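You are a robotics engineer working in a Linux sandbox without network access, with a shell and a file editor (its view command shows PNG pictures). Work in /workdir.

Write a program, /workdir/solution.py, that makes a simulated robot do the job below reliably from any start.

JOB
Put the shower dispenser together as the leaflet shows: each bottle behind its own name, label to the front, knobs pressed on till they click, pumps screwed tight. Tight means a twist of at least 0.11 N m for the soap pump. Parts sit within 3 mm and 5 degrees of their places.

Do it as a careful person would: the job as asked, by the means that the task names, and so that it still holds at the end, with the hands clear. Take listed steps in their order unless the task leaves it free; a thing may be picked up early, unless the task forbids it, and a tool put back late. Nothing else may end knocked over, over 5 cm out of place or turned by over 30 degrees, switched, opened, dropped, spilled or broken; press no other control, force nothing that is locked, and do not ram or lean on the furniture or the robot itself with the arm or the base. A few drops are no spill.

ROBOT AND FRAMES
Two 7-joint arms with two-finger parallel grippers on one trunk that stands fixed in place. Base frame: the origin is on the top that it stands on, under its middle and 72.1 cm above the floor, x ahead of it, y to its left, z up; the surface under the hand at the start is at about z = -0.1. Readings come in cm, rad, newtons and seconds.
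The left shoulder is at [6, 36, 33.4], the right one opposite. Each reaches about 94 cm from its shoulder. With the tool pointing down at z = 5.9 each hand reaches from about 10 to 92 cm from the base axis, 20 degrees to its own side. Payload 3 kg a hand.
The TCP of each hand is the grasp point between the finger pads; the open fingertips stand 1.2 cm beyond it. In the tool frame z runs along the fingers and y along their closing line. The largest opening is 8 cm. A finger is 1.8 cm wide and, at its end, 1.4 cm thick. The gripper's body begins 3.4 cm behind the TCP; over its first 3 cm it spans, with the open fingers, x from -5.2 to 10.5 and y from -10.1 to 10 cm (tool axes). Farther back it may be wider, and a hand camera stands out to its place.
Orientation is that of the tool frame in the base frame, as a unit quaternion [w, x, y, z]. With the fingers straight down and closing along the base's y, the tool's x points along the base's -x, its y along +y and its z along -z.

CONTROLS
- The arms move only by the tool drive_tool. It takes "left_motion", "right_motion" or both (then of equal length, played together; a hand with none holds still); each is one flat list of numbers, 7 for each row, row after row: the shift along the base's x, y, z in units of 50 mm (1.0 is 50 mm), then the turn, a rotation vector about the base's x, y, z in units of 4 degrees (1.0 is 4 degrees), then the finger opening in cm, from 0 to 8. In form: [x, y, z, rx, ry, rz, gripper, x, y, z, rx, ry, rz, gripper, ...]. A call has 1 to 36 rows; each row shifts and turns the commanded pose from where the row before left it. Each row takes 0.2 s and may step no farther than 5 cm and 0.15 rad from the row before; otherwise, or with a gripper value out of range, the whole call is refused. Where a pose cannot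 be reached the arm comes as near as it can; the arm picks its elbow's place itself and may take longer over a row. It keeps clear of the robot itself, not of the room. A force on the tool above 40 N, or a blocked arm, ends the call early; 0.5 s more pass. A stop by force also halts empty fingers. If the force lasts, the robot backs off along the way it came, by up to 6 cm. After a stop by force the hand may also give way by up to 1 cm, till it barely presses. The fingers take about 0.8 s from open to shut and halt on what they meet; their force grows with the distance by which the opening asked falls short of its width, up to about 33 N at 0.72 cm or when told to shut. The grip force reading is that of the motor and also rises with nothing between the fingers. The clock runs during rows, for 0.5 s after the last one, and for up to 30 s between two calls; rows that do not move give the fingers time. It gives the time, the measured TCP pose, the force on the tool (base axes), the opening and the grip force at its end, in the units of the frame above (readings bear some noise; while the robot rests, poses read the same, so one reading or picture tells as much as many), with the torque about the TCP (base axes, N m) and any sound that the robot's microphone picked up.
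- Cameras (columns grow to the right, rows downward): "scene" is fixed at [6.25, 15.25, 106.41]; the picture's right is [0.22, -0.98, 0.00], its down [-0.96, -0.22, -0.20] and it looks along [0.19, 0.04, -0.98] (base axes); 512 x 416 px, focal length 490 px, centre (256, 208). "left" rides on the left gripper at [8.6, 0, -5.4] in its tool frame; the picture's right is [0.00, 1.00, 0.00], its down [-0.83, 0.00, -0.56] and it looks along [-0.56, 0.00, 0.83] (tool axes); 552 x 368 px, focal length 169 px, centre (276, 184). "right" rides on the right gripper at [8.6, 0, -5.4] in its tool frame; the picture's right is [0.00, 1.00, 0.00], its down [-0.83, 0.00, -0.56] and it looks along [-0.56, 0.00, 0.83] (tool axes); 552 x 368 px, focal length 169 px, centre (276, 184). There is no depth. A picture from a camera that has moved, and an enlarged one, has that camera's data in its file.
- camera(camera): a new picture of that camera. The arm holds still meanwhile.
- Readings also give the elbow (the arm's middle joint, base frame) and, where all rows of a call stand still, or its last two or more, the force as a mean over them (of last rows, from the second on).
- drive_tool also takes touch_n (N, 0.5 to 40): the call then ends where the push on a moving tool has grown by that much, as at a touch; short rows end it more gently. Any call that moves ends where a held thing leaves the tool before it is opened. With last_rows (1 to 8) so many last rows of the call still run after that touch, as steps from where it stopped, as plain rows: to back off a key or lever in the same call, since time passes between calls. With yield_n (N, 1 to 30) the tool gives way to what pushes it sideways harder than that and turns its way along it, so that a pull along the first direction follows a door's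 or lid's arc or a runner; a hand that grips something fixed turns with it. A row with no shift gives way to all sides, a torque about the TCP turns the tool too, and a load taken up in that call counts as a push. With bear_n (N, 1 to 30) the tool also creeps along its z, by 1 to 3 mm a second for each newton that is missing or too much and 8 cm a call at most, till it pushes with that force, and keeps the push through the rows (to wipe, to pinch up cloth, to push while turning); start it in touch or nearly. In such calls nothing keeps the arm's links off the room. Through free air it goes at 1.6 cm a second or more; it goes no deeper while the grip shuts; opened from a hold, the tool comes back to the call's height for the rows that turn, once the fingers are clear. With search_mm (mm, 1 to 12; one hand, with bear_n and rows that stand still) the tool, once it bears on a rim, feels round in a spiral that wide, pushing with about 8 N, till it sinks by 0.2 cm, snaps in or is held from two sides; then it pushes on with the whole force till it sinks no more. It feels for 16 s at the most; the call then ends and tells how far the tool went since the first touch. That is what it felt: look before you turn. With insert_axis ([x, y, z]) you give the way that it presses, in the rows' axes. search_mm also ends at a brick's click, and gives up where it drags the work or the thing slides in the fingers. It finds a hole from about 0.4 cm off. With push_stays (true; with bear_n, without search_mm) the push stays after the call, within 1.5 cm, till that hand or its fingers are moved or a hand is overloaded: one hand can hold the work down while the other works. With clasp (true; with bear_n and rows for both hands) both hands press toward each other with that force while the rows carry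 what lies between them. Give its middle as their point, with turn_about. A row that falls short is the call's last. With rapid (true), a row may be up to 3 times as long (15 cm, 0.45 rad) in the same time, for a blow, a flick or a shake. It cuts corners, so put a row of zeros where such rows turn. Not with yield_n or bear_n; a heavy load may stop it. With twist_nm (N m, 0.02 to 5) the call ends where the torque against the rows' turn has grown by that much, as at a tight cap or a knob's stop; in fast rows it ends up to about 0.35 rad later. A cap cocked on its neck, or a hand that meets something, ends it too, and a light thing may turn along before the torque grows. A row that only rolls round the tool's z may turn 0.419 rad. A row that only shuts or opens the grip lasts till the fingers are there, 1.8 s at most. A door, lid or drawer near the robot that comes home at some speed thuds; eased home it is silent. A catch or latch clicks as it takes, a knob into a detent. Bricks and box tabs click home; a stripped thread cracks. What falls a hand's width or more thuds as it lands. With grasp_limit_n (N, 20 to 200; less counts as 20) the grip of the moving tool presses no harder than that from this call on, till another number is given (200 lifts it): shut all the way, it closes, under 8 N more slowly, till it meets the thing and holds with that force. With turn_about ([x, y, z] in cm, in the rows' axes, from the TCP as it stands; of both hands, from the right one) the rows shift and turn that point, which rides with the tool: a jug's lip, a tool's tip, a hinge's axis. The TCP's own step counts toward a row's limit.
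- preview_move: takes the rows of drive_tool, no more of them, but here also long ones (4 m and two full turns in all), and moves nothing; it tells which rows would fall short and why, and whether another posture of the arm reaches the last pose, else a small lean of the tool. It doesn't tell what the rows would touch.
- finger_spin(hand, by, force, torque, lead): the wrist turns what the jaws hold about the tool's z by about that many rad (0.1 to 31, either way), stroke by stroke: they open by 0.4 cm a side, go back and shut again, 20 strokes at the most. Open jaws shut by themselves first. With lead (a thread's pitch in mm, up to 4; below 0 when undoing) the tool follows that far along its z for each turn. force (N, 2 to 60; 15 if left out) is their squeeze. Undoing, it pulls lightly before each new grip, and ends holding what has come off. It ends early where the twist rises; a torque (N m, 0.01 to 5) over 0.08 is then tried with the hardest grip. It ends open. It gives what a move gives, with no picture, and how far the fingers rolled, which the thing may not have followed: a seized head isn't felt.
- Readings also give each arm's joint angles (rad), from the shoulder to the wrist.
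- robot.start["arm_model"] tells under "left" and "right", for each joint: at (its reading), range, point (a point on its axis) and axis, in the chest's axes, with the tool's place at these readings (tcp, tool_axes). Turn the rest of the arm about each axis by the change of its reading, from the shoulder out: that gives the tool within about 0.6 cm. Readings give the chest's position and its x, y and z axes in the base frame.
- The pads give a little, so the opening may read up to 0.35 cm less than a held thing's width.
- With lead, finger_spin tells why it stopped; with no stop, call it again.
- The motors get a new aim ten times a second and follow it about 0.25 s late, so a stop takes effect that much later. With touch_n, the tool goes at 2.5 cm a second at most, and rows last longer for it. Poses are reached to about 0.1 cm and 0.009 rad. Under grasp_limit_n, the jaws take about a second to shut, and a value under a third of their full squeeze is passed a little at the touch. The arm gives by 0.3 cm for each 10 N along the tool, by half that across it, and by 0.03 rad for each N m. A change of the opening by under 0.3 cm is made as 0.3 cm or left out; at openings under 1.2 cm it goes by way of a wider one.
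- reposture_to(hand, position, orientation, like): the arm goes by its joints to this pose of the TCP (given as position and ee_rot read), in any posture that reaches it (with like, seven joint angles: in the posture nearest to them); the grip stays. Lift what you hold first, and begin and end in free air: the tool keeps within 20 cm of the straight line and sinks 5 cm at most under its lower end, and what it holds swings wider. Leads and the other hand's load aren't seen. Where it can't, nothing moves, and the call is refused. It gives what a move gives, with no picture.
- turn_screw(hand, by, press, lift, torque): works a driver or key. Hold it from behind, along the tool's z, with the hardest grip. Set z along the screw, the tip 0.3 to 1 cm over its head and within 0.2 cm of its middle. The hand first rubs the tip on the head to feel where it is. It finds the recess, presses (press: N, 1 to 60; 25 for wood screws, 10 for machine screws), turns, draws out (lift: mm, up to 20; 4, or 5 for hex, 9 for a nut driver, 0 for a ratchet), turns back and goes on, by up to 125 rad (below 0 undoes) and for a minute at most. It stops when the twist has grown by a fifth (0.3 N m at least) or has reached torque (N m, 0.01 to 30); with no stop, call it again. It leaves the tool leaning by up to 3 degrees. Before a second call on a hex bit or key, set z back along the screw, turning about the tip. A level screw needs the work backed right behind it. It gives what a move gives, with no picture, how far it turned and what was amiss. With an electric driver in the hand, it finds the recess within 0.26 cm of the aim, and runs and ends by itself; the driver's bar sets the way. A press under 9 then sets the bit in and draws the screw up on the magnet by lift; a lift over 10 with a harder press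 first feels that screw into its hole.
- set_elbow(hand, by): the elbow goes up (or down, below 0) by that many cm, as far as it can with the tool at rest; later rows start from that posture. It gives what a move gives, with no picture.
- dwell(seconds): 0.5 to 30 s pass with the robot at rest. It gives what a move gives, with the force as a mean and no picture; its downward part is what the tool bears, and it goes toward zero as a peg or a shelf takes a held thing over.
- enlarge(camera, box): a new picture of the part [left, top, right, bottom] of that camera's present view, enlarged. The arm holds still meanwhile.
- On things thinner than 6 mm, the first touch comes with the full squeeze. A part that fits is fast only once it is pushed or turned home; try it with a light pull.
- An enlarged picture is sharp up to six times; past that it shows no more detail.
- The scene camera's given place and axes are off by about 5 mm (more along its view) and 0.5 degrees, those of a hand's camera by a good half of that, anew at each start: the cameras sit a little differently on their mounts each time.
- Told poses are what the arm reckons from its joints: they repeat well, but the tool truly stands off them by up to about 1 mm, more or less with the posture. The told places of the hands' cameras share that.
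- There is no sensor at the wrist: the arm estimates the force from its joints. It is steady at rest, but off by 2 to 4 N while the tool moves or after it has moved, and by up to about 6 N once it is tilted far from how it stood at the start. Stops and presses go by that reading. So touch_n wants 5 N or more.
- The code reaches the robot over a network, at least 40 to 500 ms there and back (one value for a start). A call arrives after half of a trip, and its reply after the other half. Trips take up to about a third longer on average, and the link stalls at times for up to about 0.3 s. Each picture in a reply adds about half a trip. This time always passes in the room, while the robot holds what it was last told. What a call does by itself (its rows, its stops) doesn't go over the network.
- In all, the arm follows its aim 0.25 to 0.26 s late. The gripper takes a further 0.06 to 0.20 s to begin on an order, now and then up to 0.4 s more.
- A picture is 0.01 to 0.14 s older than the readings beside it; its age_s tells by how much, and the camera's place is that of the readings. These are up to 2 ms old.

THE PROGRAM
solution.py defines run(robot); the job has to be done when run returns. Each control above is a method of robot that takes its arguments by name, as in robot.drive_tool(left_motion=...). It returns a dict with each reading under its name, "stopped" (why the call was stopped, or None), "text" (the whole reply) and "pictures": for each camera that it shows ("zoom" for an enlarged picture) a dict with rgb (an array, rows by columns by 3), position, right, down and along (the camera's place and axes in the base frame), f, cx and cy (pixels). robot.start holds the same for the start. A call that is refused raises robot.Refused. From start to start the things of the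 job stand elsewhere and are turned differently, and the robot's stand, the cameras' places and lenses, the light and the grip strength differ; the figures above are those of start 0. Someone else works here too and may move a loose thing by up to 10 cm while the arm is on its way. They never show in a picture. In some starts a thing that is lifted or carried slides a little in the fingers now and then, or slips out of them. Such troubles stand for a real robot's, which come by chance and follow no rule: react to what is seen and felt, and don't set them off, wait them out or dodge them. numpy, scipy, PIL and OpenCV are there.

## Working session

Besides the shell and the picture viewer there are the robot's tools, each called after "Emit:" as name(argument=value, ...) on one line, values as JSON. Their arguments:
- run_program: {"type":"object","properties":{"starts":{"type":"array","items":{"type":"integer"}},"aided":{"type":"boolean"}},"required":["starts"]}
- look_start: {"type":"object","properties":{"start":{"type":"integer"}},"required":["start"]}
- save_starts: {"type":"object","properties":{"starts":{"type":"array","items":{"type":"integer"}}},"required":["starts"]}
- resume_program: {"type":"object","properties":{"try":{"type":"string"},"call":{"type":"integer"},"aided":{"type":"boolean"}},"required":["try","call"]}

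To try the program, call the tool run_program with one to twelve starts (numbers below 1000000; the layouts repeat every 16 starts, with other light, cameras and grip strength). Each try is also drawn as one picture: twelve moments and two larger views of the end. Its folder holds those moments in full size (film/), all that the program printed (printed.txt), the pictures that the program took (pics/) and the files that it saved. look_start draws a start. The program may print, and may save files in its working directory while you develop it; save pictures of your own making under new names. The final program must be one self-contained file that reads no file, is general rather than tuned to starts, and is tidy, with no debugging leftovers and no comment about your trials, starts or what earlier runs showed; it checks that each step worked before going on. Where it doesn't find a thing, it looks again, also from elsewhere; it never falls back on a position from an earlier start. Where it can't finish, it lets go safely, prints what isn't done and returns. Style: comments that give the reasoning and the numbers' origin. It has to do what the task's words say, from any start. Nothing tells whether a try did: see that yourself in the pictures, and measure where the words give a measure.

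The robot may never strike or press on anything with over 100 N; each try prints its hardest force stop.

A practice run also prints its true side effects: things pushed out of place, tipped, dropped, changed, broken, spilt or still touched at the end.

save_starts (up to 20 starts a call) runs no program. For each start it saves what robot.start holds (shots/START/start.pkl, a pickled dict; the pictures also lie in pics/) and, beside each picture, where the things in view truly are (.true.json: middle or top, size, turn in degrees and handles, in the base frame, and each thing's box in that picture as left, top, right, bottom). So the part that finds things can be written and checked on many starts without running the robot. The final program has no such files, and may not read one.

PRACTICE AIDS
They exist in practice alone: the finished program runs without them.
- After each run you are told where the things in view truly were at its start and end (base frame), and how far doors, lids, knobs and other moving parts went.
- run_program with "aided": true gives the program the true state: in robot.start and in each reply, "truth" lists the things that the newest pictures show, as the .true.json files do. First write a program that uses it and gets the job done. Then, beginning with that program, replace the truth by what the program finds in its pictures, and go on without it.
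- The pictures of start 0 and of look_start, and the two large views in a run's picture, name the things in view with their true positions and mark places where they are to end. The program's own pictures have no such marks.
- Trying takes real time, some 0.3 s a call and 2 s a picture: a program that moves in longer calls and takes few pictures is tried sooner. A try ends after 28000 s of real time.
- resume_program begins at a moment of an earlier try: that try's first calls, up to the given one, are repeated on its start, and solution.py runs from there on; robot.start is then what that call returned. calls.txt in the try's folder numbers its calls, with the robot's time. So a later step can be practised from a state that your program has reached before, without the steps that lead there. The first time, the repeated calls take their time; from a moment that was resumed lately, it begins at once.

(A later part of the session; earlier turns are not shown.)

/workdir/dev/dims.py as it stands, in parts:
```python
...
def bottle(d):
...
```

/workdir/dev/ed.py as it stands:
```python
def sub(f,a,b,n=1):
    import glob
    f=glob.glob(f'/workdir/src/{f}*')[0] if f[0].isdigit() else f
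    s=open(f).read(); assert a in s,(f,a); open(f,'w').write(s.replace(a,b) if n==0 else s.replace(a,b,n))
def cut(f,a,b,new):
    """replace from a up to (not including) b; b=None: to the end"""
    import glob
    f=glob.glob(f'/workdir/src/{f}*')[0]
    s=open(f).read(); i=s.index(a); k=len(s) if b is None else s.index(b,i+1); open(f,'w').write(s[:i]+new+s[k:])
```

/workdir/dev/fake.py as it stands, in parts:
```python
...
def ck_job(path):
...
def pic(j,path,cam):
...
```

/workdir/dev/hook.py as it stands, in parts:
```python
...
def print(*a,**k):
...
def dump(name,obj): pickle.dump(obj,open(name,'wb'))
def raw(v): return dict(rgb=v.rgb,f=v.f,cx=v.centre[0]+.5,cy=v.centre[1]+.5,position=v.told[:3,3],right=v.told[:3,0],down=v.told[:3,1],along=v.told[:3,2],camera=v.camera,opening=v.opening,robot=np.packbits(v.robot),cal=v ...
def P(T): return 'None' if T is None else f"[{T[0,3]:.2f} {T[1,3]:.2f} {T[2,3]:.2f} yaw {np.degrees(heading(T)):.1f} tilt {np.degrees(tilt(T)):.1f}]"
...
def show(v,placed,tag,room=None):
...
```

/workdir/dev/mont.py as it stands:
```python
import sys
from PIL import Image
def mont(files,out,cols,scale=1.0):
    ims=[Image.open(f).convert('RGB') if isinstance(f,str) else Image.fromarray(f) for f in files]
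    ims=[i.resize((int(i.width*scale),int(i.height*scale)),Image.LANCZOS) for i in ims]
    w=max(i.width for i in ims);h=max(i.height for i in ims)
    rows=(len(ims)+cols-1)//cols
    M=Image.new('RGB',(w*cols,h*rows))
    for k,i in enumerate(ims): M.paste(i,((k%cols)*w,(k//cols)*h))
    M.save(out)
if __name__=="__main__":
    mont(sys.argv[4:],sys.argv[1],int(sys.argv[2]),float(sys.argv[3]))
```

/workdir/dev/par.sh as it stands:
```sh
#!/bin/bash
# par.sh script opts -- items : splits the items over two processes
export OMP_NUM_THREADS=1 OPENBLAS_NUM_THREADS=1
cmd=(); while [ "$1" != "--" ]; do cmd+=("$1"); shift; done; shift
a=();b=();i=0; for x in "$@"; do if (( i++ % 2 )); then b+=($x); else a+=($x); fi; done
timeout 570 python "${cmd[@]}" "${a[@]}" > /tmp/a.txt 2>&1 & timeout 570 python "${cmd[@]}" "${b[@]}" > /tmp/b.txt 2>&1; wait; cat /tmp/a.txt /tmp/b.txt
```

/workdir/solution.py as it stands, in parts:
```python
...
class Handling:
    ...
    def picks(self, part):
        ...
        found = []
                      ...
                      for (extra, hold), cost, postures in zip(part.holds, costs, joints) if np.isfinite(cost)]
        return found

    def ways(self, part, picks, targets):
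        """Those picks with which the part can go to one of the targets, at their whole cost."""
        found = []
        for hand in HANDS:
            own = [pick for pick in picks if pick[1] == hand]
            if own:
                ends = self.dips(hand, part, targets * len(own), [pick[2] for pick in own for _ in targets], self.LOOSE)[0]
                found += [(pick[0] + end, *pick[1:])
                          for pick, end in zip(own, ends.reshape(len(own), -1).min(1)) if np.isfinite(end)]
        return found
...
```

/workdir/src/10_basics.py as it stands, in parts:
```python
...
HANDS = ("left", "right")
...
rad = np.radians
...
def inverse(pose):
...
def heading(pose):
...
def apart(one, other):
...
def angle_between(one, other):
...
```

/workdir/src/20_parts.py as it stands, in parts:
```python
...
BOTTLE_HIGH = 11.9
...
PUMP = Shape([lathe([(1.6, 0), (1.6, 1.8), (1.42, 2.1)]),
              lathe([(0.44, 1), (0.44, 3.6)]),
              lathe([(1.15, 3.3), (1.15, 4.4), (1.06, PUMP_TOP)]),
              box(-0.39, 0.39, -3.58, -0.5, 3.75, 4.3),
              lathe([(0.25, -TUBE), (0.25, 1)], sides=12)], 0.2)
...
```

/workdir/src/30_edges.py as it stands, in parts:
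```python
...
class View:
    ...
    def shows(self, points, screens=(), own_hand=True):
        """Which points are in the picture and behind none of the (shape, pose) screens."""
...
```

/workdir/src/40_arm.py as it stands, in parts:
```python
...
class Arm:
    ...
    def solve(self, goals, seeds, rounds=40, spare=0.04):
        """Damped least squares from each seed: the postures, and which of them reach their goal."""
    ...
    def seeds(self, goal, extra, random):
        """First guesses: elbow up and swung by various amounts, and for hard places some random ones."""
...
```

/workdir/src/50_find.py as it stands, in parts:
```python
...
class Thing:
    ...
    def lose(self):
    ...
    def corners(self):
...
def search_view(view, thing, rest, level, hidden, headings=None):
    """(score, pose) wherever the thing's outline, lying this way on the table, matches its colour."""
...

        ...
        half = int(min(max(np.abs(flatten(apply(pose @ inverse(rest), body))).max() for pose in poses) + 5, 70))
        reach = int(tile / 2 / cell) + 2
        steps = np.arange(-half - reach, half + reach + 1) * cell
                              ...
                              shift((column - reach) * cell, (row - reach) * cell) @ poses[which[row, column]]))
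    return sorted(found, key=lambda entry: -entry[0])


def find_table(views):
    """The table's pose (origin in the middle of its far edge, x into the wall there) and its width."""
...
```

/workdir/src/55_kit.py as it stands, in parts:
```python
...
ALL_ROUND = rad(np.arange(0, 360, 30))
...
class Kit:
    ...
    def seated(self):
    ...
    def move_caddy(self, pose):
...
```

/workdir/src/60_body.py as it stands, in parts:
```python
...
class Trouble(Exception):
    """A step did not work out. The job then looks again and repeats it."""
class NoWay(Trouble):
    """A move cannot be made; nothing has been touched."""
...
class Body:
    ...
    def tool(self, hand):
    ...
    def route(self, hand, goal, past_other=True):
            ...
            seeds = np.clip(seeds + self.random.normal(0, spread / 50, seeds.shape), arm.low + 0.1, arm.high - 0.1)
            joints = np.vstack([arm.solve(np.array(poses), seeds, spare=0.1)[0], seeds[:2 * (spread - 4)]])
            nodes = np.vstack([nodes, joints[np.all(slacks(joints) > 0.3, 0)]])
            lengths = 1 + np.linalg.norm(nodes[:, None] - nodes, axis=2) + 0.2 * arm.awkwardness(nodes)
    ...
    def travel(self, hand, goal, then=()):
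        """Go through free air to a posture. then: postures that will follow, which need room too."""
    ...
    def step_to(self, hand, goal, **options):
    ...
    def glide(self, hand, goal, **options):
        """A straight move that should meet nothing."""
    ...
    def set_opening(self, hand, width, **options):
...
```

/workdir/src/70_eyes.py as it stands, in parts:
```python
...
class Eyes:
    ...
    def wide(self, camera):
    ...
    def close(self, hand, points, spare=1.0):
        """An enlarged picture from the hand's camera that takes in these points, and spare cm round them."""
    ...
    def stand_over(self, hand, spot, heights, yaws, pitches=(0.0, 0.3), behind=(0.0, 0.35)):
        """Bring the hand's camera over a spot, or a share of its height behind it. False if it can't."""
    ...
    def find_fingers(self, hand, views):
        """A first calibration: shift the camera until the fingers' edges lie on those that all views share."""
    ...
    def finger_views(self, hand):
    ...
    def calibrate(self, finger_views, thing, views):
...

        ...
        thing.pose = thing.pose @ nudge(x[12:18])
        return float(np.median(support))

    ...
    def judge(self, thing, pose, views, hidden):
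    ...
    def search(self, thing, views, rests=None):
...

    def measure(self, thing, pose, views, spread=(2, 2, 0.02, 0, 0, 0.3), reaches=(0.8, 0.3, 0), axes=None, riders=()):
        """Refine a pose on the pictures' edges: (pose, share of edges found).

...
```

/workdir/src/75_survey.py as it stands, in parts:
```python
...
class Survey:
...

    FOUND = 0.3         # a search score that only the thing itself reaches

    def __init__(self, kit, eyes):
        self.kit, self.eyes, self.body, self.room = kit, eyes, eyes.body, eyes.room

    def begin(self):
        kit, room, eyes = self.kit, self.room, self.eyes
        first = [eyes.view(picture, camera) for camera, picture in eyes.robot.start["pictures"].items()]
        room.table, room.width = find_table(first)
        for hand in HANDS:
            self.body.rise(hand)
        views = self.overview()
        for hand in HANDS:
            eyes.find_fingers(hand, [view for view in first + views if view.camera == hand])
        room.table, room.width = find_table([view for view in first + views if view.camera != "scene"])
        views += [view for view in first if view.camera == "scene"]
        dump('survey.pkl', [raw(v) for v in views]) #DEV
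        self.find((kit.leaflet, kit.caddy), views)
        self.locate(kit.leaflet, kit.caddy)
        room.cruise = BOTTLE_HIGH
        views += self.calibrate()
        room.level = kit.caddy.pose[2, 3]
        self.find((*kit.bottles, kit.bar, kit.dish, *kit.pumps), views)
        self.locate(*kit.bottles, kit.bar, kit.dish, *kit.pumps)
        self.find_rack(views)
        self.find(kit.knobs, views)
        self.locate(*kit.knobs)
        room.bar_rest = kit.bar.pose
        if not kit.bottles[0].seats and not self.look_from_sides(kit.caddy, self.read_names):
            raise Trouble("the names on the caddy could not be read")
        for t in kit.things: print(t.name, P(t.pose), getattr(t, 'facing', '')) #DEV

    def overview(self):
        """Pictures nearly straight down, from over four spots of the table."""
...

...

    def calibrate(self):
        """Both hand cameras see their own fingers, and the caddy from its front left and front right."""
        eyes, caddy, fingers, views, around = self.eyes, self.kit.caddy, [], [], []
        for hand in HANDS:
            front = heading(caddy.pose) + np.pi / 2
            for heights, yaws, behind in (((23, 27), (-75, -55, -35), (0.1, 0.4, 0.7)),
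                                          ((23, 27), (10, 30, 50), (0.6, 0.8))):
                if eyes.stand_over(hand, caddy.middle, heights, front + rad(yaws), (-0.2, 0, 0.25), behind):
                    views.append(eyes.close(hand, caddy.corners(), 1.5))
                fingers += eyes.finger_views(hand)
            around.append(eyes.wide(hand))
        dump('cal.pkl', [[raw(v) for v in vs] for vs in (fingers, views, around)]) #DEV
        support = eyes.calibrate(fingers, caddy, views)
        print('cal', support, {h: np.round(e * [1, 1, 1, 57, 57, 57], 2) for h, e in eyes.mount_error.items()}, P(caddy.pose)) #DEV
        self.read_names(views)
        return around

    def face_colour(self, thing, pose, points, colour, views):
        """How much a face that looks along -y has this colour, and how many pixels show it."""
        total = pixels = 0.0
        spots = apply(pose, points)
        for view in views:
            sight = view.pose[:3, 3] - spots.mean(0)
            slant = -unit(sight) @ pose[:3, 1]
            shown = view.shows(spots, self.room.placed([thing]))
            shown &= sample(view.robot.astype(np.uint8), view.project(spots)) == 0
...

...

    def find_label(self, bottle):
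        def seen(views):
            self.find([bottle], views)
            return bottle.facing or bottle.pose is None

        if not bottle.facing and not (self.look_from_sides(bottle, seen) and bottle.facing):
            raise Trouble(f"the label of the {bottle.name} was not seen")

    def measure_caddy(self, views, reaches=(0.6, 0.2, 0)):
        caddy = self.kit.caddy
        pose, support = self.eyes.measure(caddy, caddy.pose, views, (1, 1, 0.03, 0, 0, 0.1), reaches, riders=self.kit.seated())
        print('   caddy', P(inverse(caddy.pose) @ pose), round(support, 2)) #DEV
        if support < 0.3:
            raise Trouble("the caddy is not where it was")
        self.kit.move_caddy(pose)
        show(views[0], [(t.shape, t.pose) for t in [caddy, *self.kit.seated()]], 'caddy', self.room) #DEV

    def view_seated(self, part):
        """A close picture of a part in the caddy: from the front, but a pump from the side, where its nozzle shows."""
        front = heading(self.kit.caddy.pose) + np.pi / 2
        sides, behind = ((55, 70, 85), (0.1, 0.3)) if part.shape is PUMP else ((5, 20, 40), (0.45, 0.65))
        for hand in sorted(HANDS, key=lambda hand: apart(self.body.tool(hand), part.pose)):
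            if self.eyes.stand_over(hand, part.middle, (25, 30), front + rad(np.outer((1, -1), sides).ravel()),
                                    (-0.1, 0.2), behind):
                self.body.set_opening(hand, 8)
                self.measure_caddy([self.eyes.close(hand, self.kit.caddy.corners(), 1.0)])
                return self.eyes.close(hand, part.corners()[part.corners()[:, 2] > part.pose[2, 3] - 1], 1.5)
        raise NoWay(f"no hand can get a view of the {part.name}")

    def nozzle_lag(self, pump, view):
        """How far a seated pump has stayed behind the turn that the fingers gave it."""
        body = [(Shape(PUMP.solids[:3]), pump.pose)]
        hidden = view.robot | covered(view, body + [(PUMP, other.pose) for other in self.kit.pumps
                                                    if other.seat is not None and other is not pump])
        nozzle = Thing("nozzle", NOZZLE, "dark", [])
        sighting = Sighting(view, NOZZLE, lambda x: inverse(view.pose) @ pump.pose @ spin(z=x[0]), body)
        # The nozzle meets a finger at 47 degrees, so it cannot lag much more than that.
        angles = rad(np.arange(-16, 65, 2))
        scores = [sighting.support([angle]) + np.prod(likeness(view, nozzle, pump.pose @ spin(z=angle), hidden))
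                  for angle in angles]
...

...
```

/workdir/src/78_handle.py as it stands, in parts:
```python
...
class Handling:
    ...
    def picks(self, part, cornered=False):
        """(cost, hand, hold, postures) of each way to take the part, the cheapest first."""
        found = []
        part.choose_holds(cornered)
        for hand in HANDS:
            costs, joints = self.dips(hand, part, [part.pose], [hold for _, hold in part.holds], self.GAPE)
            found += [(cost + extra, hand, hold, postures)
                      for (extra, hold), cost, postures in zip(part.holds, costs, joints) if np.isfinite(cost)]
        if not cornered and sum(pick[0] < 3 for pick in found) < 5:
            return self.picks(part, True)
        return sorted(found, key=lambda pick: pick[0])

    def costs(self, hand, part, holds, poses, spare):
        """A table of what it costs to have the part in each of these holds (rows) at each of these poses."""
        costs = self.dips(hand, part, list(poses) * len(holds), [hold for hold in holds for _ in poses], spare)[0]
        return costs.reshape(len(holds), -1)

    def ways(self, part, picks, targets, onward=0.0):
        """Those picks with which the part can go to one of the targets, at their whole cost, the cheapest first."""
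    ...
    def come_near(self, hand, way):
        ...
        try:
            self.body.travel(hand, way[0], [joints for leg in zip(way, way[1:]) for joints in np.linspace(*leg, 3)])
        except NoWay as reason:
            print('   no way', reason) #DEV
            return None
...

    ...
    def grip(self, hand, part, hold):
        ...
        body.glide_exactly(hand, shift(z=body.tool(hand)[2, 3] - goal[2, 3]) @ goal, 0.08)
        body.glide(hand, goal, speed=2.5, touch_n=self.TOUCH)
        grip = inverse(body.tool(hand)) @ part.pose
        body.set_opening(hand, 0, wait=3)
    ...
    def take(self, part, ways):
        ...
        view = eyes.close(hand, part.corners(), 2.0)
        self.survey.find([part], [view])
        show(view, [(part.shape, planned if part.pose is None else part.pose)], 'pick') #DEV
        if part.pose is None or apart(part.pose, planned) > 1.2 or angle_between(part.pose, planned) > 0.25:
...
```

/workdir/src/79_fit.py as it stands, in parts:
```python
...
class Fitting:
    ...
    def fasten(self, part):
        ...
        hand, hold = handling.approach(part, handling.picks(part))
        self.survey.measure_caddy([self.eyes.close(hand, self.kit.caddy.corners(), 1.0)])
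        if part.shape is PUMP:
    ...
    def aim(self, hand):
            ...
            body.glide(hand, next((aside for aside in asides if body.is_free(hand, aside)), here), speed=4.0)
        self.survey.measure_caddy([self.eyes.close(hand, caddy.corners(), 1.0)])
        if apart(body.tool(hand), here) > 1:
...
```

```bash
cd /workdir/dev && python - <<'EOF'
from ed import *
sub('60','''            joints = np.vstack([arm.solve(np.array(poses), seeds, spare=0.1)[0], seeds[:2 * (spread - 4)]])
''','''            # Out of a tight corner it helps to move some joints before the others.
            mixed = np.where(self.random.uniform(size=(spread - 4, 7)) < 0.5, start, goal)
            swung = [np.r_[one[0], other[1:]] for one, other in ((start, goal), (goal, start)) if spread == 12]
            joints = np.vstack([arm.solve(np.array(poses), seeds, spare=0.1)[0], seeds[:spread - 4], mixed, *swung])
''')
EOF
./par.sh kin.py -- 5 9 7 1;  ./par.sh kin.py -m 1 -- $(seq 0 15)
```

```text
5 OK di r3.5 l0.8 | bo l0.3 | bo l1.3 | bo l0.1 | ba l3.2 | kn l4.5 | kn r4.7 | pu r1.7 | pu r1.8 | pu r1.9 [328 calls 53 swings 46s]
7 OK di r6.6 | bo r0.6 | bo r1.7 | bo l0.1 | ba l0.1 | kn r6.0 | kn r4.6 | pu r1.7 | pu r1.8 | pu r1.9 [305 calls 44 swings 57s]
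9 OK di l2.0 | bo r2.3 | bo r2.8 n l3.6 n r3.2 n l4.3 n r4.7 n l4.0 n r4.9 | bo l1.1 | ba r2.0 n r2.3 | kn r4.2 | kn r0.5 | pu l0.2 | pu l0.4 | pu r1.1 [326 calls 69 swings 43s]
1 OK di r0.7 | bo l2.7 | bo l1.1 | bo r2.4 | ba l0.7 | kn r3.9 | kn r0.4 | pu r0.0 | pu r0.1 | pu r0.2 [299 calls 45 swings 20s]
0 OK di r2.1 | bo l4.4 | bo l2.2 | bo r1.8 | ba l1.1 | kn r0.1 | kn r1.8 | pu r0.1 | pu r0.1 | pu r0.2 [316 calls 49 swings 27s]
2 OK di l2.7 | bo r0.3 | bo r0.1 | bo l0.1 | ba l0.2 | kn r5.2 | kn r1.7 | pu r0.1 | pu r0.2 | pu r0.2 [294 calls 40 swings 17s]
4 OK di r4.3 | bo r0.2 | bo r0.1 | bo l0.2 | ba l0.2 | kn l0.0 | kn r8.1 | pu r0.6 | pu r0.5 | pu r0.2 [290 calls 38 swings 21s]
6 OK di l4.0 | bo r1.8 | bo r0.9 | bo l0.2 | ba l0.1 | kn r4.4 | kn r10. l0.2 | pu r0.7 | pu r1.4 | pu r1.7 [317 calls 52 swings 32s]
8 OK di r6.5 | bo r0.6 | bo r0.1 | bo r0.0 | ba r0.1 | kn l0.2 | kn r1.4 | pu r0.4 | pu r0.3 | pu r0.2 [291 calls 39 swings 21s]
10 OK di l6.3 | bo r0.2 | bo r0.1 | bo l0.2 | ba r0.2 | kn l1.0 | kn r2.3 | pu r1.4 | pu r1.1 | pu r0.5 [297 calls 45 swings 21s]
12 OK di l2.8 | bo r0.2 | bo r0.6 | bo l1.1 | ba l0.2 | kn l1.8 | kn r2.5 | pu r0.2 | pu r0.7 | pu r1.8 [296 calls 42 swings 29s]
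14 OK di r3.5 | bo r1.3 | bo r0.1 | bo l0.5 | ba l0.2 | kn l1.1 | kn l1.9 | pu r0.4 | pu r0.3 | pu r0.6 [289 calls 39 swings 20s]
1 OK di r0.7 | bo l4.9 | bo l2.8 | bo l2.3 | ba l0.8 | kn r1.3 | kn r2.3 | pu r0.1 | pu r0.1 | pu r0.3 [295 calls 41 swings 15s]
3 OK di r3.2 | bo r0.4 | bo l0.3 | bo l0.2 | ba l0.2 | kn r5.4 | kn r3.4 | pu r0.2 | pu r1.1 | pu r1.7 [292 calls 40 swings 19s]
5 FAIL di !FAILED r6.5 r6.7 l0.9 ! get a view of the drip dish ! get a view of the drip dish ! get a view of the drip dish ! get a view of the drip dish ! get a view of the drip dish ! get a view of the drip dish ! get a view of the drip di | bo l0.5 | bo !FAILED r2.4 !ew of the conditioner bottle !ew of the conditioner bottle !ew of the conditioner bottle !ew of the conditioner bottle !ew of the conditioner bottle !ew of the conditioner bottle !ew of the conditioner bottle !ew of  | bo l0.2 | ba l3.0 | kn !FAILED l3.7 !get a view of the first knob !get a view of the first knob !get a view of the first knob !get a view of the first knob !get a view of the first knob !get a view of the first knob !get a view of the first knob !get a  | kn !FAILED r3.6 !et a view of the second knob !et a view of the second knob !et a view of the second knob !et a view of the second knob !et a view of the second knob !et a view of the second knob !et a view of the second knob !et a v | pu r2.0 | pu r2.5 | pu r2.5 !has no room to turn the pump l0.1 [318 calls 63 swings 60s]
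7 FAIL di r6.7 | bo l1.1 | bo !FAILED r0.6 l0.3 !ew of the conditioner bottle !ew of the conditioner bottle !ew of the conditioner bottle !ew of the conditioner bottle !ew of the conditioner bottle !ew of the conditioner bottle !ew of the conditioner bottle !e | bo l0.1 | ba l0.3 | kn r4.4 | kn !FAILED r1.8 l0.3 !et a view of the second knob !et a view of the second knob !et a view of the second knob !et a view of the second knob !et a view of the second knob !et a view of the second knob !et a view of the second knob !e | pu r2.0 | pu r2.5 !has no room to turn the pump l0.0 | pu r3.1 ! hand fell short of its goal l0.6 !has no room to turn the pump l0.6 !has no room to turn the pump l0.5 !has no room to turn the pump l1.1 !has no room to turn the pump l0.9 !has no room to turn the pump l1.7 !has no room to [445 calls 72 swings 71s]
9 FAIL di !FAILED l4.0 ! get a view of the drip dish ! get a view of the drip dish ! get a view of the drip dish ! get a view of the drip dish ! get a view of the drip dish ! get a view of the drip dish ! get a view of the drip dish ! get a | bo r2.6 | bo r4.4 | bo l1.1 | ba l3.0 | kn r3.9 | kn r1.2 | pu l0.2 | pu l0.5 | pu r2.2 [326 calls 66 swings 49s]
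11 OK di r7.4 l0.7 | bo l0.4 | bo l1.2 | bo l0.2 | ba l0.2 | kn r2.7 | kn r3.3 | pu r1.0 | pu r1.6 | pu r2.1 !has no room to turn the pump l0.0 [335 calls 53 swings 30s]
13 OK di r2.9 l1.2 | bo l0.2 | bo r0.6 | bo l0.1 | ba l0.2 | kn l1.1 | kn l2.6 | pu r0.9 | pu r1.6 | pu r2.2 [325 calls 52 swings 67s]
15 OK di l2.3 | bo r0.7 | bo r0.4 | bo l0.2 | ba l0.2 | kn l0.6 | kn r0.7 | pu r0.2 | pu r0.6 | pu r0.6 [291 calls 39 swings 35s]
```

```bash
cd /workdir/runs && grep -h '^cal' 027_*/log.txt | cut -c1-12 | tr '\n' ' '; echo; grep -h '^   caddy' 027_*/log.txt | awk '{print $NF}' | sort -n | awk '{a[NR]=$1} END {print a[1],a[2],a[3],a[4],a[5],a[int(NR/10)],a[int(NR/2)],a[NR],NR}'; grep -n -A12 'take locking' 027_start13/log.txt | cut -c1-170 | head -40; grep -n 'find drip' 027_start7/log.txt; grep -n 'enlarge' 027_start7/trace.txt | cut -c1-80 | sed -n 12,22p
```

```text
cal 0.775545 cal 0.784884 cal 0.755963 cal 0.308583 cal 0.774975 cal 0.776509 cal 0.777439 cal 0.769657 cal 0.777780 cal 0.775462 cal 0.797676 cal 0.783333 
0.64 0.67 0.69 0.69 0.7 0.71 0.73 0.83 86
124:take locking bar left 0.23 [0.00 0.00 1.33 yaw -0.0 tilt 180.0] [ 0.72  0.4   0.    2.62  0.    0.13 -0.88]
125-   legs 2 drift [-0.02  0.    0.01 -0.   -0.04  0.    0.04]
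126-find locking bar 0.58 [37.36 8.61 0.26 yaw 88.2 tilt 0.0]
127-   width 3.94
128-   grip [0.03 0.01 0.08] [-0.25  0.06  0.45] 0.83
129-   legs 2 drift [-0.04 -0.    0.04  0.01 -0.02 -0.01  0.01] [ 1.09  0.45  0.    1.96  0.    0.73 -0.3 ]
130-   caddy [-0.01 -0.17 0.02 yaw -1.2 tilt 0.0] 0.77
131-   grip [-0.02 -0.01  0.01] [ 0.15 -0.08 -0.09] 0.82
132-   lowered [-0.01 0.02 2.81 yaw 0.1 tilt 0.5] [ 1.6 -0.2 -0.1] True
133-   FELT [0.15 0.01 2.01 yaw 0.3 tilt 5.9]
134-   lowered [0.15 -0.01 2.01 yaw 0.4 tilt 5.6] [ 1.5 -2.5  1.6] True
135-locking bar: the locking bar did not go down into its place
136-TROUBLE at call 299
14:find drip dish 0.6 [17.86 -46.36 -0.68 yaw 86.7 tilt 0.0]
38:find drip dish 0.58 [17.83 -46.33 -0.69 yaw 86.2 tilt 0.0]
45:find drip dish 0.51 [17.69 -48.00 -0.68 yaw 86.3 tilt 0.0]
52:find drip dish 0.46 [17.59 -49.75 -0.68 yaw 86.3 tilt 0.0]
58:find drip dish 0.0 None
62:find drip dish 0.61 [17.85 -46.28 -0.68 yaw 87.3 tilt 0.0]
66:find drip dish 0.62 [17.82 -46.27 -0.68 yaw 86.2 tilt 0.0]
75:find drip dish 0.68 [17.79 -76.68 -0.69 yaw 142.2 tilt 0.0]
84:find drip dish 0.67 [17.88 -76.61 -0.69 yaw 112.1 tilt 0.0]
93:find drip dish 0.64 [17.77 -76.76 -0.69 yaw 81.8 tilt 0.0]
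69:57 None enlarge {'camera': 'right', 'box': [20, 0, 480, 307]} -> None F None 
85:73 None enlarge {'camera': 'right', 'box': [0, 0, 468, 312]} -> None F None M
96:84 None enlarge {'camera': 'right', 'box': [0, 0, 465, 310]} -> None F None M
108:96 None enlarge {'camera': 'right', 'box': [195, 83, 470, 266]} -> None F No
121:109 None enlarge {'camera': 'right', 'box': [19, 0, 465, 298]} -> None F Non
129:116 None enlarge {'camera': 'right', 'box': [6, 0, 461, 304]} -> None F None
136:121 None enlarge {'camera': 'right', 'box': [8, 0, 461, 302]} -> None F None
151:136 None enlarge {'camera': 'right', 'box': [81, 0, 552, 314]} -> None F Non
158:143 None enlarge {'camera': 'right', 'box': [84, 12, 552, 324]} -> None F No
163:148 None enlarge {'camera': 'right', 'box': [85, 10, 552, 322]} -> None F No
178:163 None enlarge {'camera': 'right', 'box': [82, 0, 552, 313]} -> None F Non
```

```bash
cd /workdir/runs && sed -n 137,152p 027_start13/log.txt | cut -c1-150; ls 027_start13 | grep '^v0[23]' | tr '\n' ' '; grep -h '^   caddy' 027_*/log.txt | awk '{print $6}' | sort -n | tr '\n' ' '; python ../dev/mont.py /tmp/m.png 3 1 027_start13/v027_caddy.jpg 027_start13/v029_caddy.jpg 027_start7/v00[1-4]_pick.jpg
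```

```text
checkpoint t299 call 299
   legs 2 drift [-0.04  0.01  0.04 -0.   -0.04  0.    0.03] [ 0.66  0.5   0.45  1.96 -0.31  0.75 -3.26]
   caddy [0.01 0.08 -0.00 yaw 1.3 tilt 0.0] 0.72
   grip [ 0.05 -0.01  0.05] [ 0.05 -3.12 -0.08] 0.85
   lowered [-0.00 -0.00 0.02 yaw -0.2 tilt 0.1] [ 1.8 -3.  -0.5] True
   caddy [0.01 0.10 -0.00 yaw -0.1 tilt 0.0] 0.73
   seat locking bar [-0.03 0.02 0.02 yaw -0.1 tilt 0.3] 0.83
checkpoint 5 call 323
take knob left 1.07 [0.00 0.00 1.50 yaw -160.0 tilt 171.4] [ 1.33  1.13 -0.13  1.14 -0.04  0.88  1.6 ]
   legs 3 drift [-0.01  0.    0.02 -0.01 -0.03  0.    0.02]
find knob 0.82 [32.24 -35.02 -0.60 yaw 3.9 tilt 0.0]
   width 1.82
   grip [ 0.14 -0.02 -0.01] [ 0.37 -0.98 -0.  ] 0.83
   legs 2 drift [-0.02 -0.    0.02  0.   -0.02 -0.    0.01] [ 1.19  0.7  -0.05  1.58 -0.08  0.76  0.69]
   caddy [-0.07 -0.07 0.00 yaw 0.2 tilt 0.0] 0.72
   grip [ 0.04  0.02 -0.05] [-0.22 -0.75 -0.  ] 0.84
v020_grip.jpg v021_caddy.jpg v022_seat.jpg v023_pick.jpg v024_pick.jpg v025_grip.jpg v026_caddy.jpg v027_grip.jpg v028_caddy.jpg v029_seat.jpg v030_pick.jpg v031_grip.jpg v032_caddy.jpg v033_grip.jpg v034_caddy.jpg v035_grip.jpg v036_caddy.jpg v037_seat.jpg v038_pick.jpg v039_grip.jpg -1.9 -1.2 -0.5 -0.5 -0.5 -0.3 -0.2 -0.2 -0.2 -0.2 -0.2 -0.2 -0.2 -0.1 -0.1 -0.1 -0.1 -0.1 -0.1 -0.1 -0.1 -0.1 -0.1 -0.1 -0.1 -0.1 -0.0 -0.0 -0.0 -0.0 -0.0 -0.0 -0.0 -0.0 -0.0 -0.0 -0.0 -0.0 -0.0 -0.0 -0.0 -0.0 -0.0 -0.0 0.0 0.0 0.0 0.0 0.0 0.0 0.0 0.0 0.0 0.0 0.0 0.0 0.0 0.0 0.0 0.0 0.0 0.1 0.1 0.1 0.1 0.1 0.1 0.1 0.1 0.1 0.1 0.1 0.1 0.1 0.2 0.2 0.2 0.2 0.3 0.3 0.4 0.4 0.5 0.5 1.3 1.9 Traceback (most recent call last):
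  File "/workdir/runs/../dev/mont.py", line 12, in <module>
    mont(sys.argv[4:],sys.argv[1],int(sys.argv[2]),float(sys.argv[3]))
    ~~~~^^^^^^^^^^^^^^^^^^^^^^^^^^^^^^^^^^^^^^^^^^^^^^^^^^^^^^^^^^^^^^
  File "/workdir/runs/../dev/mont.py", line 4, in mont
    ims=[Image.open(f).convert('RGB') if isinstance(f,str) else Image.fromarray(f) for f in files]
         ~~~~~~~~~~^^^
    fp = builtins.open(filename, "rb")
FileNotFoundError: [Errno 2] No such file or directory: '027_start13/v027_caddy.jpg'
```

View /tmp/m.png

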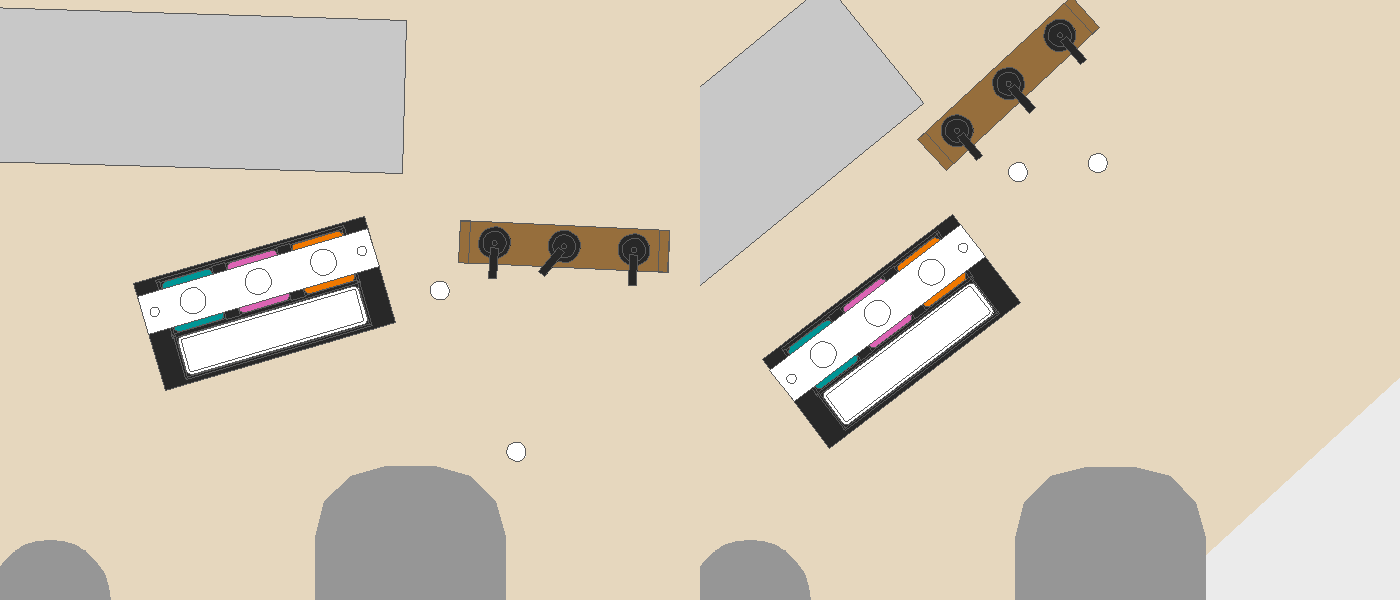

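```bash
cd /workdir/runs && grep -B6 -A3 'caddy.*yaw -1.9\|caddy.*yaw 1.9' 027_*/log.txt | cut -c1-130; python ../dev/mont.py /tmp/m.png 3 1 027_start13/v02[68]_caddy.jpg 027_start13/v021_caddy.jpg 027_start7/v00[2-4]_pick.jpg
```

```text
027_start0/log.txt-   legs 2 drift [ 0.04 -0.   -0.04 -0.   -0.02  0.01  0.02]
027_start0/log.txt-find conditioner bottle 0.6 [14.33 57.01 -0.05 yaw 58.6 tilt 0.0]
027_start0/log.txt-   label conditioner bottle [0.   0.   0.87 1.  ] [   0.    0.  781. 1527.] [ 1.   -0.12 -0.74 -1.  ]
027_start0/log.txt-   width 2.41
027_start0/log.txt-   grip [-0.07  0.05  0.1 ] [3.66 0.26 5.29] 0.81
027_start0/log.txt-   legs 2 drift [ 0.04  0.   -0.04 -0.   -0.   -0.    0.  ] [-0.1  -0.03  0.12  2.59  0.58  1.04 -2.59]
027_start0/log.txt:   caddy [-0.08 -0.06 -0.08 yaw -1.9 tilt 0.0] 0.64
027_start0/log.txt-   grip [-0.03  0.    0.05] [0.86 0.79 0.95] 0.73
027_start0/log.txt-   lowered [0.06 0.13 -0.04 yaw 0.5 tilt 0.4] [-1.1 -0.8  0.9] True
027_start0/log.txt:   caddy [0.05 0.09 -0.00 yaw 1.9 tilt 0.0] 0.71
027_start0/log.txt-   seat conditioner bottle [0.03 -0.07 0.00 yaw -0.8 tilt 0.3] 0.83
027_start0/log.txt-   label conditioner bottle [0.   0.   0.   0.11] [1342.    0.    0. 1011.] [ 1.   -0.12 -0.74 -1.  ]
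027_start0/log.txt-checkpoint 3 call 154
--
027_start12/log.txt-find leaflet 0.0 None
027_start12/log.txt:find caddy 0.74 [38.77 -12.93 -0.09 yaw -109.8 tilt 0.0]
027_start12/log.txt-find leaflet 0.19 [27.57 8.94 0.00 yaw -104.9 tilt 0.0]
027_start12/log.txt-find leaflet 0.57 [65.64 -13.79 -0.02 yaw -87.2 tilt 0.0]
027_start12/log.txt-cal 0.7749753718135051 {'left': array([-0.14, -0.2 , -0.05,  0.12, -0.45, -0.31]), 'right': array([-0.18,  0.3
--
027_start12/log.txt-find pump 0.52 [43.72 -36.28 8.78 yaw -90.1 tilt 0.0]
027_start12/log.txt-find pump 0.5 [43.77 -43.28 8.78 yaw -90.3 tilt 0.0]
027_start12/log.txt-find pump 0.54 [43.79 -50.28 8.78 yaw -90.1 tilt 0.0]
027_start12/log.txt-find knob 0.67 [29.18 -31.97 -0.60 yaw -1.3 tilt 0.0]
027_start12/log.txt-find knob 0.65 [23.47 -45.60 -0.61 yaw -2.5 tilt 0.0]
027_start12/log.txt-leaflet [65.64 -13.79 -0.02 yaw -87.2 tilt 0.0] 
027_start12/log.txt:caddy [38.90 -13.08 -0.61 yaw -109.7 tilt 0.0] 
027_start12/log.txt-rack [43.78 -43.26 -0.61 yaw -89.1 tilt 0.0] 
027_start12/log.txt-drip dish [19.83 -33.34 -0.60 yaw 121.7 tilt 0.0] True
027_start12/log.txt-shampoo bottle [18.70 4.04 -0.63 yaw 70.7 tilt 0.0] False
```

View /tmp/m.png

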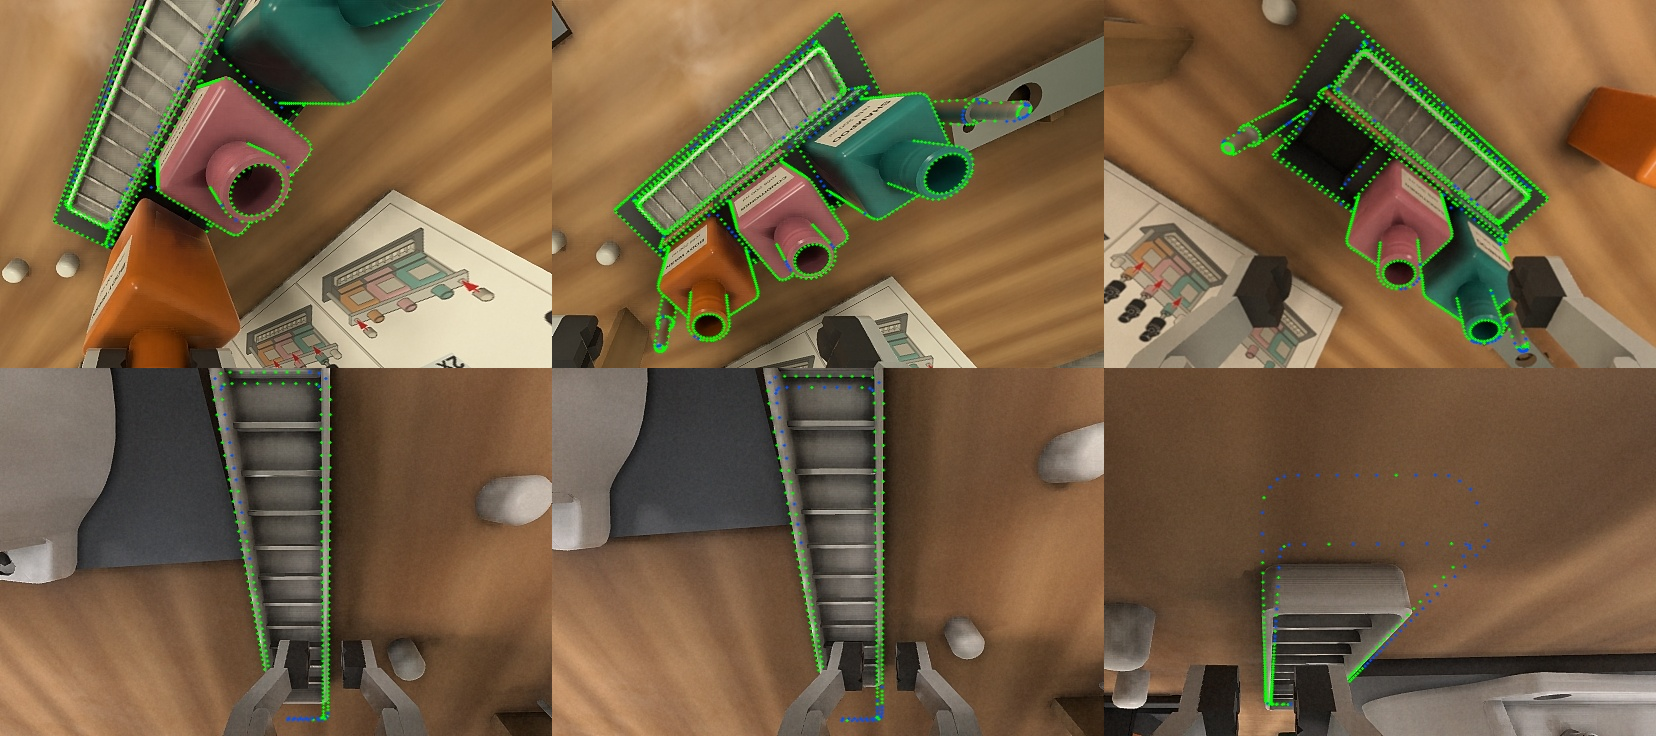

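```bash
cd /workdir/dev && python - <<'EOF'
from ed import *
sub('50',"reach = int(tile / 2 / cell) + 2","reach = int((tile / 2 + 2) / cell) + 2      # the tiles overlap, lest a match fall between them")
cut('70','''        found = []
        for rest in rests''','    def measure(','''        found = []
        for rest in rests or thing.rests[:1]:
            for view, mask in zip(views, hidden):
                for _, pose in distinct(search_view(view, thing, rest, self.room.level, mask, headings), 4):
                    found.append((self.judge(thing, pose, views, hidden), pose))
        # Most likely it is still where it was.
        trials = [(1.0, pose, (1.5, 0.7, 0)) for _, pose in distinct(found, 5)]
        trials += [(1.05, thing.pose, (0.6, 0.2, 0))] * (thing.pose is not None)
        best = (0.0, None)
        for favour, pose, reaches in trials:
            pose, support = self.measure(thing, pose, views, reaches=reaches)
            score = favour * self.judge(thing, pose, views, hidden) * (0.6 + 0.5 * support)
            best = max(best, (score, pose), key=lambda entry: entry[0])
        return best

''')
sub('50','''    return sorted(found, key=lambda entry: -entry[0])
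''','''    return found


def distinct(found, count):
    """The best few of these (score, pose) pairs, without near repeats."""
    kept = []
    for score, pose in sorted(found, key=lambda entry: -entry[0]):
        if len(kept) < count and all(apart(pose, other) > 0.8 or angle_between(pose, other) > 0.3 for _, other in kept):
            kept.append((score, pose))
    return kept
''')
cut('75','    def calibrate(self)','    def face_colour','''    def calibrate(self):
        """Both hand cameras see their own fingers, and the caddy from its front left and front right."""
        eyes, caddy, fingers, views, around = self.eyes, self.kit.caddy, [], [], []
        before = {hand: eyes.mount_error[hand].copy() for hand in HANDS}
        for hand in HANDS:
            front = heading(caddy.pose) + np.pi / 2
            for yaws, behind in (((-75, -55, -35), (0.1, 0.4, 0.7)), ((10, 30, 50), (0.6, 0.8))):
                if eyes.stand_over(hand, caddy.middle, (23, 27), front + rad(yaws), (-0.2, 0, 0.25), behind) \\
                        or eyes.stand_over(hand, caddy.middle, (25, 32), front + 2 * rad(yaws)):
                    views.append(eyes.close(hand, caddy.corners(), 1.5))
                fingers += eyes.finger_views(hand)
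            around.append(eyes.wide(hand))
        dump('cal.pkl', [[raw(v) for v in vs] for vs in (fingers, views, around)]) #DEV
        support = eyes.calibrate(fingers, caddy, views) if views else 0
        print('cal', support, {h: np.round(e * [1, 1, 1, 57, 57, 57], 2) for h, e in eyes.mount_error.items()}, P(caddy.pose)) #DEV
        if support < self.SEEN:
            for hand in HANDS:
                eyes.mount_error[hand][:] = before[hand]
            caddy.lose()
            raise Trouble("the pictures of the caddy do not agree")
        self.room.level = caddy.pose[2, 3]
        self.read_names(views)
        return around

''')
sub('70','return float(np.median(support))','return min(support)')
sub('75','''    FOUND = 0.3         # a search score that only the thing itself reaches
''','''    FOUND = 0.3         # a search score that only the thing itself reaches
    SEEN = 0.5          # a rightly placed shape finds over 0.6 of its edges, a misplaced one under 0.4
''')
cut('75','    def begin(self)','    def overview','''    def begin(self):
        """Find the table, calibrate the cameras, and find all things. What stands tall comes first."""
        kit, room, eyes = self.kit, self.room, self.eyes
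        room.table, room.width = find_table(self.first)
        views = self.overview()
        for hand in HANDS:
            eyes.find_fingers(hand, [view for view in self.first + views if view.camera == hand])
        room.table, room.width = find_table([view for view in self.first + views if view.camera != "scene"])
        views += [view for view in self.first if view.camera == "scene"]
        dump('survey.pkl', [raw(v) for v in views]) #DEV
        self.find((kit.leaflet, kit.caddy), views)
        self.locate(kit.leaflet, kit.caddy)
        room.cruise = BOTTLE_HIGH
        views += self.calibrate()
        for part in kit.parts:
            part.lose()
        self.find((*kit.bottles, kit.bar, kit.dish, *kit.pumps), views)
        self.locate(*kit.bottles, kit.bar, kit.dish, *kit.pumps)
        self.find_rack(views)
        self.find(kit.knobs, views)
        self.locate(*kit.knobs)
        room.bar_rest = kit.bar.pose
        if not kit.bottles[0].seats and not self.look_from_sides(kit.caddy, self.read_names):
            raise Trouble("the names on the caddy could not be read")
        for t in kit.things: print(t.name, P(t.pose), getattr(t, 'facing', '')) #DEV

''')
sub('75','''eyes.body, eyes.room

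''','''eyes.body, eyes.room
        self.first = [eyes.view(picture, camera) for camera, picture in eyes.robot.start["pictures"].items()]

''')
cut('75','    def find_label','    def nozzle_lag','''    def find_label(self, bottle):
        def seen(views):
            self.find([bottle], views[-1:])
            return bottle.pose is None or bottle.facing

        if not bottle.facing:
            self.look_from_sides(bottle, seen)
        if bottle.pose is None or not bottle.facing:
            raise Trouble(f"the label of the {bottle.name} was not seen")

    def measure_caddy(self, hand, good_view=False):
        """A partial view tells the caddy's heading badly, so it keeps the old one unless it has plainly been moved."""
        caddy, eyes = self.kit.caddy, self.eyes
        views, riders = [eyes.close(hand, caddy.corners(), 1.0)], self.kit.seated()
        pose, support = eyes.measure(caddy, caddy.pose, views, (0.5, 0.5, 0.03, 0, 0, 0.05 if good_view else 0.001),
                                     (0.4, 0.15, 0), riders=riders)
        moved, better = eyes.measure(caddy, caddy.pose, views, (2, 2, 0.03, 0, 0, 0.2), (1.8, 0.9, 0.4, 0), riders=riders)
        print('   caddy', P(inverse(caddy.pose) @ pose), round(support, 2), P(inverse(caddy.pose) @ moved), round(better, 2)) #DEV
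        if max(support, better) < self.SEEN:
            for thing in (caddy, *riders):
                thing.lose()
            raise Trouble("the caddy is not where it was")
        self.kit.move_caddy(moved if better > support + 0.06 else pose)
        show(views[0], [(t.shape, t.pose) for t in [caddy, *self.kit.seated()]], 'caddy', self.room) #DEV

    def view_seated(self, part):
        """A close picture of a part in the caddy: best from the front, but a pump from the side, where its nozzle shows."""
        front = heading(self.kit.caddy.pose) + np.pi / 2
        best = ((55, 70, 85), (0.1, 0.3)) if part.shape is PUMP else ((5, 20, 40), (0.45, 0.65))
        for sides, behind in (best, ((30, 50, 70, 100), (0, 0.25, 0.5))):
            for hand in sorted(HANDS, key=lambda hand: apart(self.body.tool(hand), part.pose)):
                if self.eyes.stand_over(hand, part.middle, (25, 30), front + rad(np.outer((1, -1), sides).ravel()),
                                        (-0.1, 0.2), behind):
                    self.body.set_opening(hand, 8)
                    self.measure_caddy(hand, good_view=True)
                    return self.eyes.close(hand, part.corners()[part.corners()[:, 2] > part.pose[2, 3] - 1], 1.5)
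        raise NoWay(f"no hand can get a view of the {part.name}")

''')
sub('79','self.survey.measure_caddy([self.eyes.close(hand, self.kit.caddy.corners(), 1.0)])','self.survey.measure_caddy(hand)')
sub('79','self.survey.measure_caddy([self.eyes.close(hand, caddy.corners(), 1.0)])','self.survey.measure_caddy(hand)')
sub('78','''        try:
            self.body.travel(hand, way[0], [joints for leg in zip(way, way[1:]) for joints in np.linspace(*leg, 3)])
''','''        rolled = [way[-1] + angle * (np.arange(7) == 6) for angle in ALL_ROUND[::3]]
        try:
            self.body.travel(hand, way[0], [joints for leg in zip(way, way[1:]) for joints in np.linspace(*leg, 3)] + rolled)
''')
sub('78','''        body.glide(hand, goal, speed=2.5, touch_n=self.TOUCH)
''','''        body.step_to(hand, goal, speed=2.5, touch_n=self.TOUCH)
        if apart(body.tool(hand), goal) > 0.25:
            raise Trouble(f"the fingers met something on their way round the {part.name}")
''')
sub('78','''        self.survey.find([part], [view])
''','''        self.survey.find([part], [view], [min(part.rests, key=lambda rest: np.abs(rest[2] - planned[2]).sum())])
''')
EOF
cat > t9.py <<'EOF'
from fake import *
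def test(run,ck,n,cam,idx,kind='zoom',pose=None):
    j=ck_job(f'../runs/027_start{run}/ck_{ck}.pkl');t=j.kit.parts[idx]
    t.pose=ck_job(f'../runs/027_start{run}/ck_0.pkl').kit.parts[idx].pose;old=t.pose
    v=pic(j,f'../runs/027_start{run}/pics/{n:03d}_{kind}.png',cam)
    t0=time.time();a=j.eyes.search(t,[v]);t.pose=None;b=j.eyes.search(t,[v]);print(run,n,t.name,P(old),'with old',round(a[0],2),P(a[1]),'without',round(b[0],2),P(b[1]),round(time.time()-t0,1))
for n in (73,84,96): test(7,f't{n}',n,'right',0)
EOF
python t9.py; grep -B3 -A1 TROUBLE ../runs/027_start{1,12,14}/log.txt | cut -c1-160 | head -60
```

```text
../runs/027_start1/log.txt-checkpoint 1 call 80
../runs/027_start1/log.txt-find shampoo bottle 0.28 [24.17 51.60 -0.28 yaw 33.6 tilt 0.0]
../runs/027_start1/log.txt-shampoo bottle: the label of the shampoo bottle was not seen
../runs/027_start1/log.txt:TROUBLE at call 84
../runs/027_start1/log.txt-checkpoint t84 call 84
--
../runs/027_start1/log.txt-   label shampoo bottle [0. 0. 0. 0.] [0. 0. 0. 0.] [ 0.  0.  0. -0.]
../runs/027_start1/log.txt-find shampoo bottle 0.27 [24.21 51.59 -0.28 yaw 34.3 tilt 0.0]
../runs/027_start1/log.txt-shampoo bottle: the label of the shampoo bottle was not seen
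../runs/027_start1/log.txt:TROUBLE at call 91
../runs/027_start1/log.txt-checkpoint t91 call 91
--
../runs/027_start1/log.txt-   label shampoo bottle [0. 0. 0. 0.] [0. 0. 0. 0.] [ 0.  0.  0. -0.]
../runs/027_start1/log.txt-find shampoo bottle 0.26 [24.33 51.52 -0.28 yaw 33.3 tilt 0.0]
../runs/027_start1/log.txt-shampoo bottle: the label of the shampoo bottle was not seen
../runs/027_start1/log.txt:TROUBLE at call 98
../runs/027_start1/log.txt-checkpoint t98 call 98
--
../runs/027_start1/log.txt-   label shampoo bottle [0. 0. 0. 0.] [0. 0. 0. 0.] [ 0.  0.  0. -0.]
../runs/027_start1/log.txt-find shampoo bottle 0.27 [24.30 51.53 -0.28 yaw 34.1 tilt 0.0]
../runs/027_start1/log.txt-shampoo bottle: the label of the shampoo bottle was not seen
../runs/027_start1/log.txt:TROUBLE at call 105
../runs/027_start1/log.txt-checkpoint t105 call 105
--
../runs/027_start1/log.txt-   label shampoo bottle [0. 0. 0. 0.] [0. 0. 0. 0.] [ 0.  0.  0. -0.]
../runs/027_start1/log.txt-find shampoo bottle 0.26 [24.54 51.45 -0.27 yaw 30.5 tilt 0.0]
../runs/027_start1/log.txt-shampoo bottle: the label of the shampoo bottle was not seen
../runs/027_start1/log.txt:TROUBLE at call 112
../runs/027_start1/log.txt-checkpoint t112 call 112
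--
../runs/027_start1/log.txt-   label shampoo bottle [0. 0. 0. 0.] [0. 0. 0. 0.] [ 0.  0.  0. -0.]
../runs/027_start1/log.txt-find shampoo bottle 0.28 [24.19 51.59 -0.28 yaw 34.4 tilt 0.0]
../runs/027_start1/log.txt-shampoo bottle: the label of the shampoo bottle was not seen
../runs/027_start1/log.txt:TROUBLE at call 119
../runs/027_start1/log.txt-checkpoint t119 call 119
--
../runs/027_start1/log.txt-   label shampoo bottle [0. 0. 0. 0.] [0. 0. 0. 0.] [ 0.  0.  0. -0.]
../runs/027_start1/log.txt-find shampoo bottle 0.26 [24.31 51.51 -0.28 yaw 33.1 tilt 0.0]
../runs/027_start1/log.txt-shampoo bottle: the label of the shampoo bottle was not seen
../runs/027_start1/log.txt:TROUBLE at call 126
../runs/027_start1/log.txt-checkpoint t126 call 126
--
../runs/027_start1/log.txt-   label shampoo bottle [0. 0. 0. 0.] [0. 0. 0. 0.] [ 0.  0.  0. -0.]
../runs/027_start1/log.txt-find shampoo bottle 0.26 [24.43 51.48 -0.28 yaw 32.0 tilt 0.0]
../runs/027_start1/log.txt-shampoo bottle: the label of the shampoo bottle was not seen
../runs/027_start1/log.txt:TROUBLE at call 133
../runs/027_start1/log.txt-checkpoint t133 call 133
--
../runs/027_start12/log.txt-checkpoint 1 call 89
../runs/027_start12/log.txt-find shampoo bottle 0.0 None
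../runs/027_start12/log.txt-shampoo bottle: the label of the shampoo bottle was not seen
../runs/027_start12/log.txt:TROUBLE at call 94
../runs/027_start12/log.txt-checkpoint t94 call 94
--
../runs/027_start12/log.txt-   label shampoo bottle [0.82 0.   0.   0.99] [25.  0.  0. 25.] [-0.04 -0.    0.   -0.06]
../runs/027_start12/log.txt-find shampoo bottle 0.0 None
../runs/027_start12/log.txt-shampoo bottle: the label of the shampoo bottle was not seen
../runs/027_start12/log.txt:TROUBLE at call 113
../runs/027_start12/log.txt-checkpoint t113 call 113
--Traceback (most recent call last):
  File "/workdir/dev/t9.py", line 7, in <module>
    for n in (73,84,96): test(7,f't{n}',n,'right',0)
                         ~~~~^^^^^^^^^^^^^^^^^^^^^^^
  File "/workdir/dev/t9.py", line 5, in test
    v=pic(j,f'../runs/027_start{run}/pics/{n:03d}_{kind}.png',cam)
  File "/workdir/dev/fake.py", line 24, in pic
    d=json.load(open(path[:-4]+'.json'));d['rgb']=cv2.imread(path)[...,::-1];return j.eyes.view(d,cam)
                ~~~~^^^^^^^^^^^^^^^^^^^
FileNotFoundError: [Errno 2] No such file or directory: '../runs/027_start7/pics/073_zoom.json'
```

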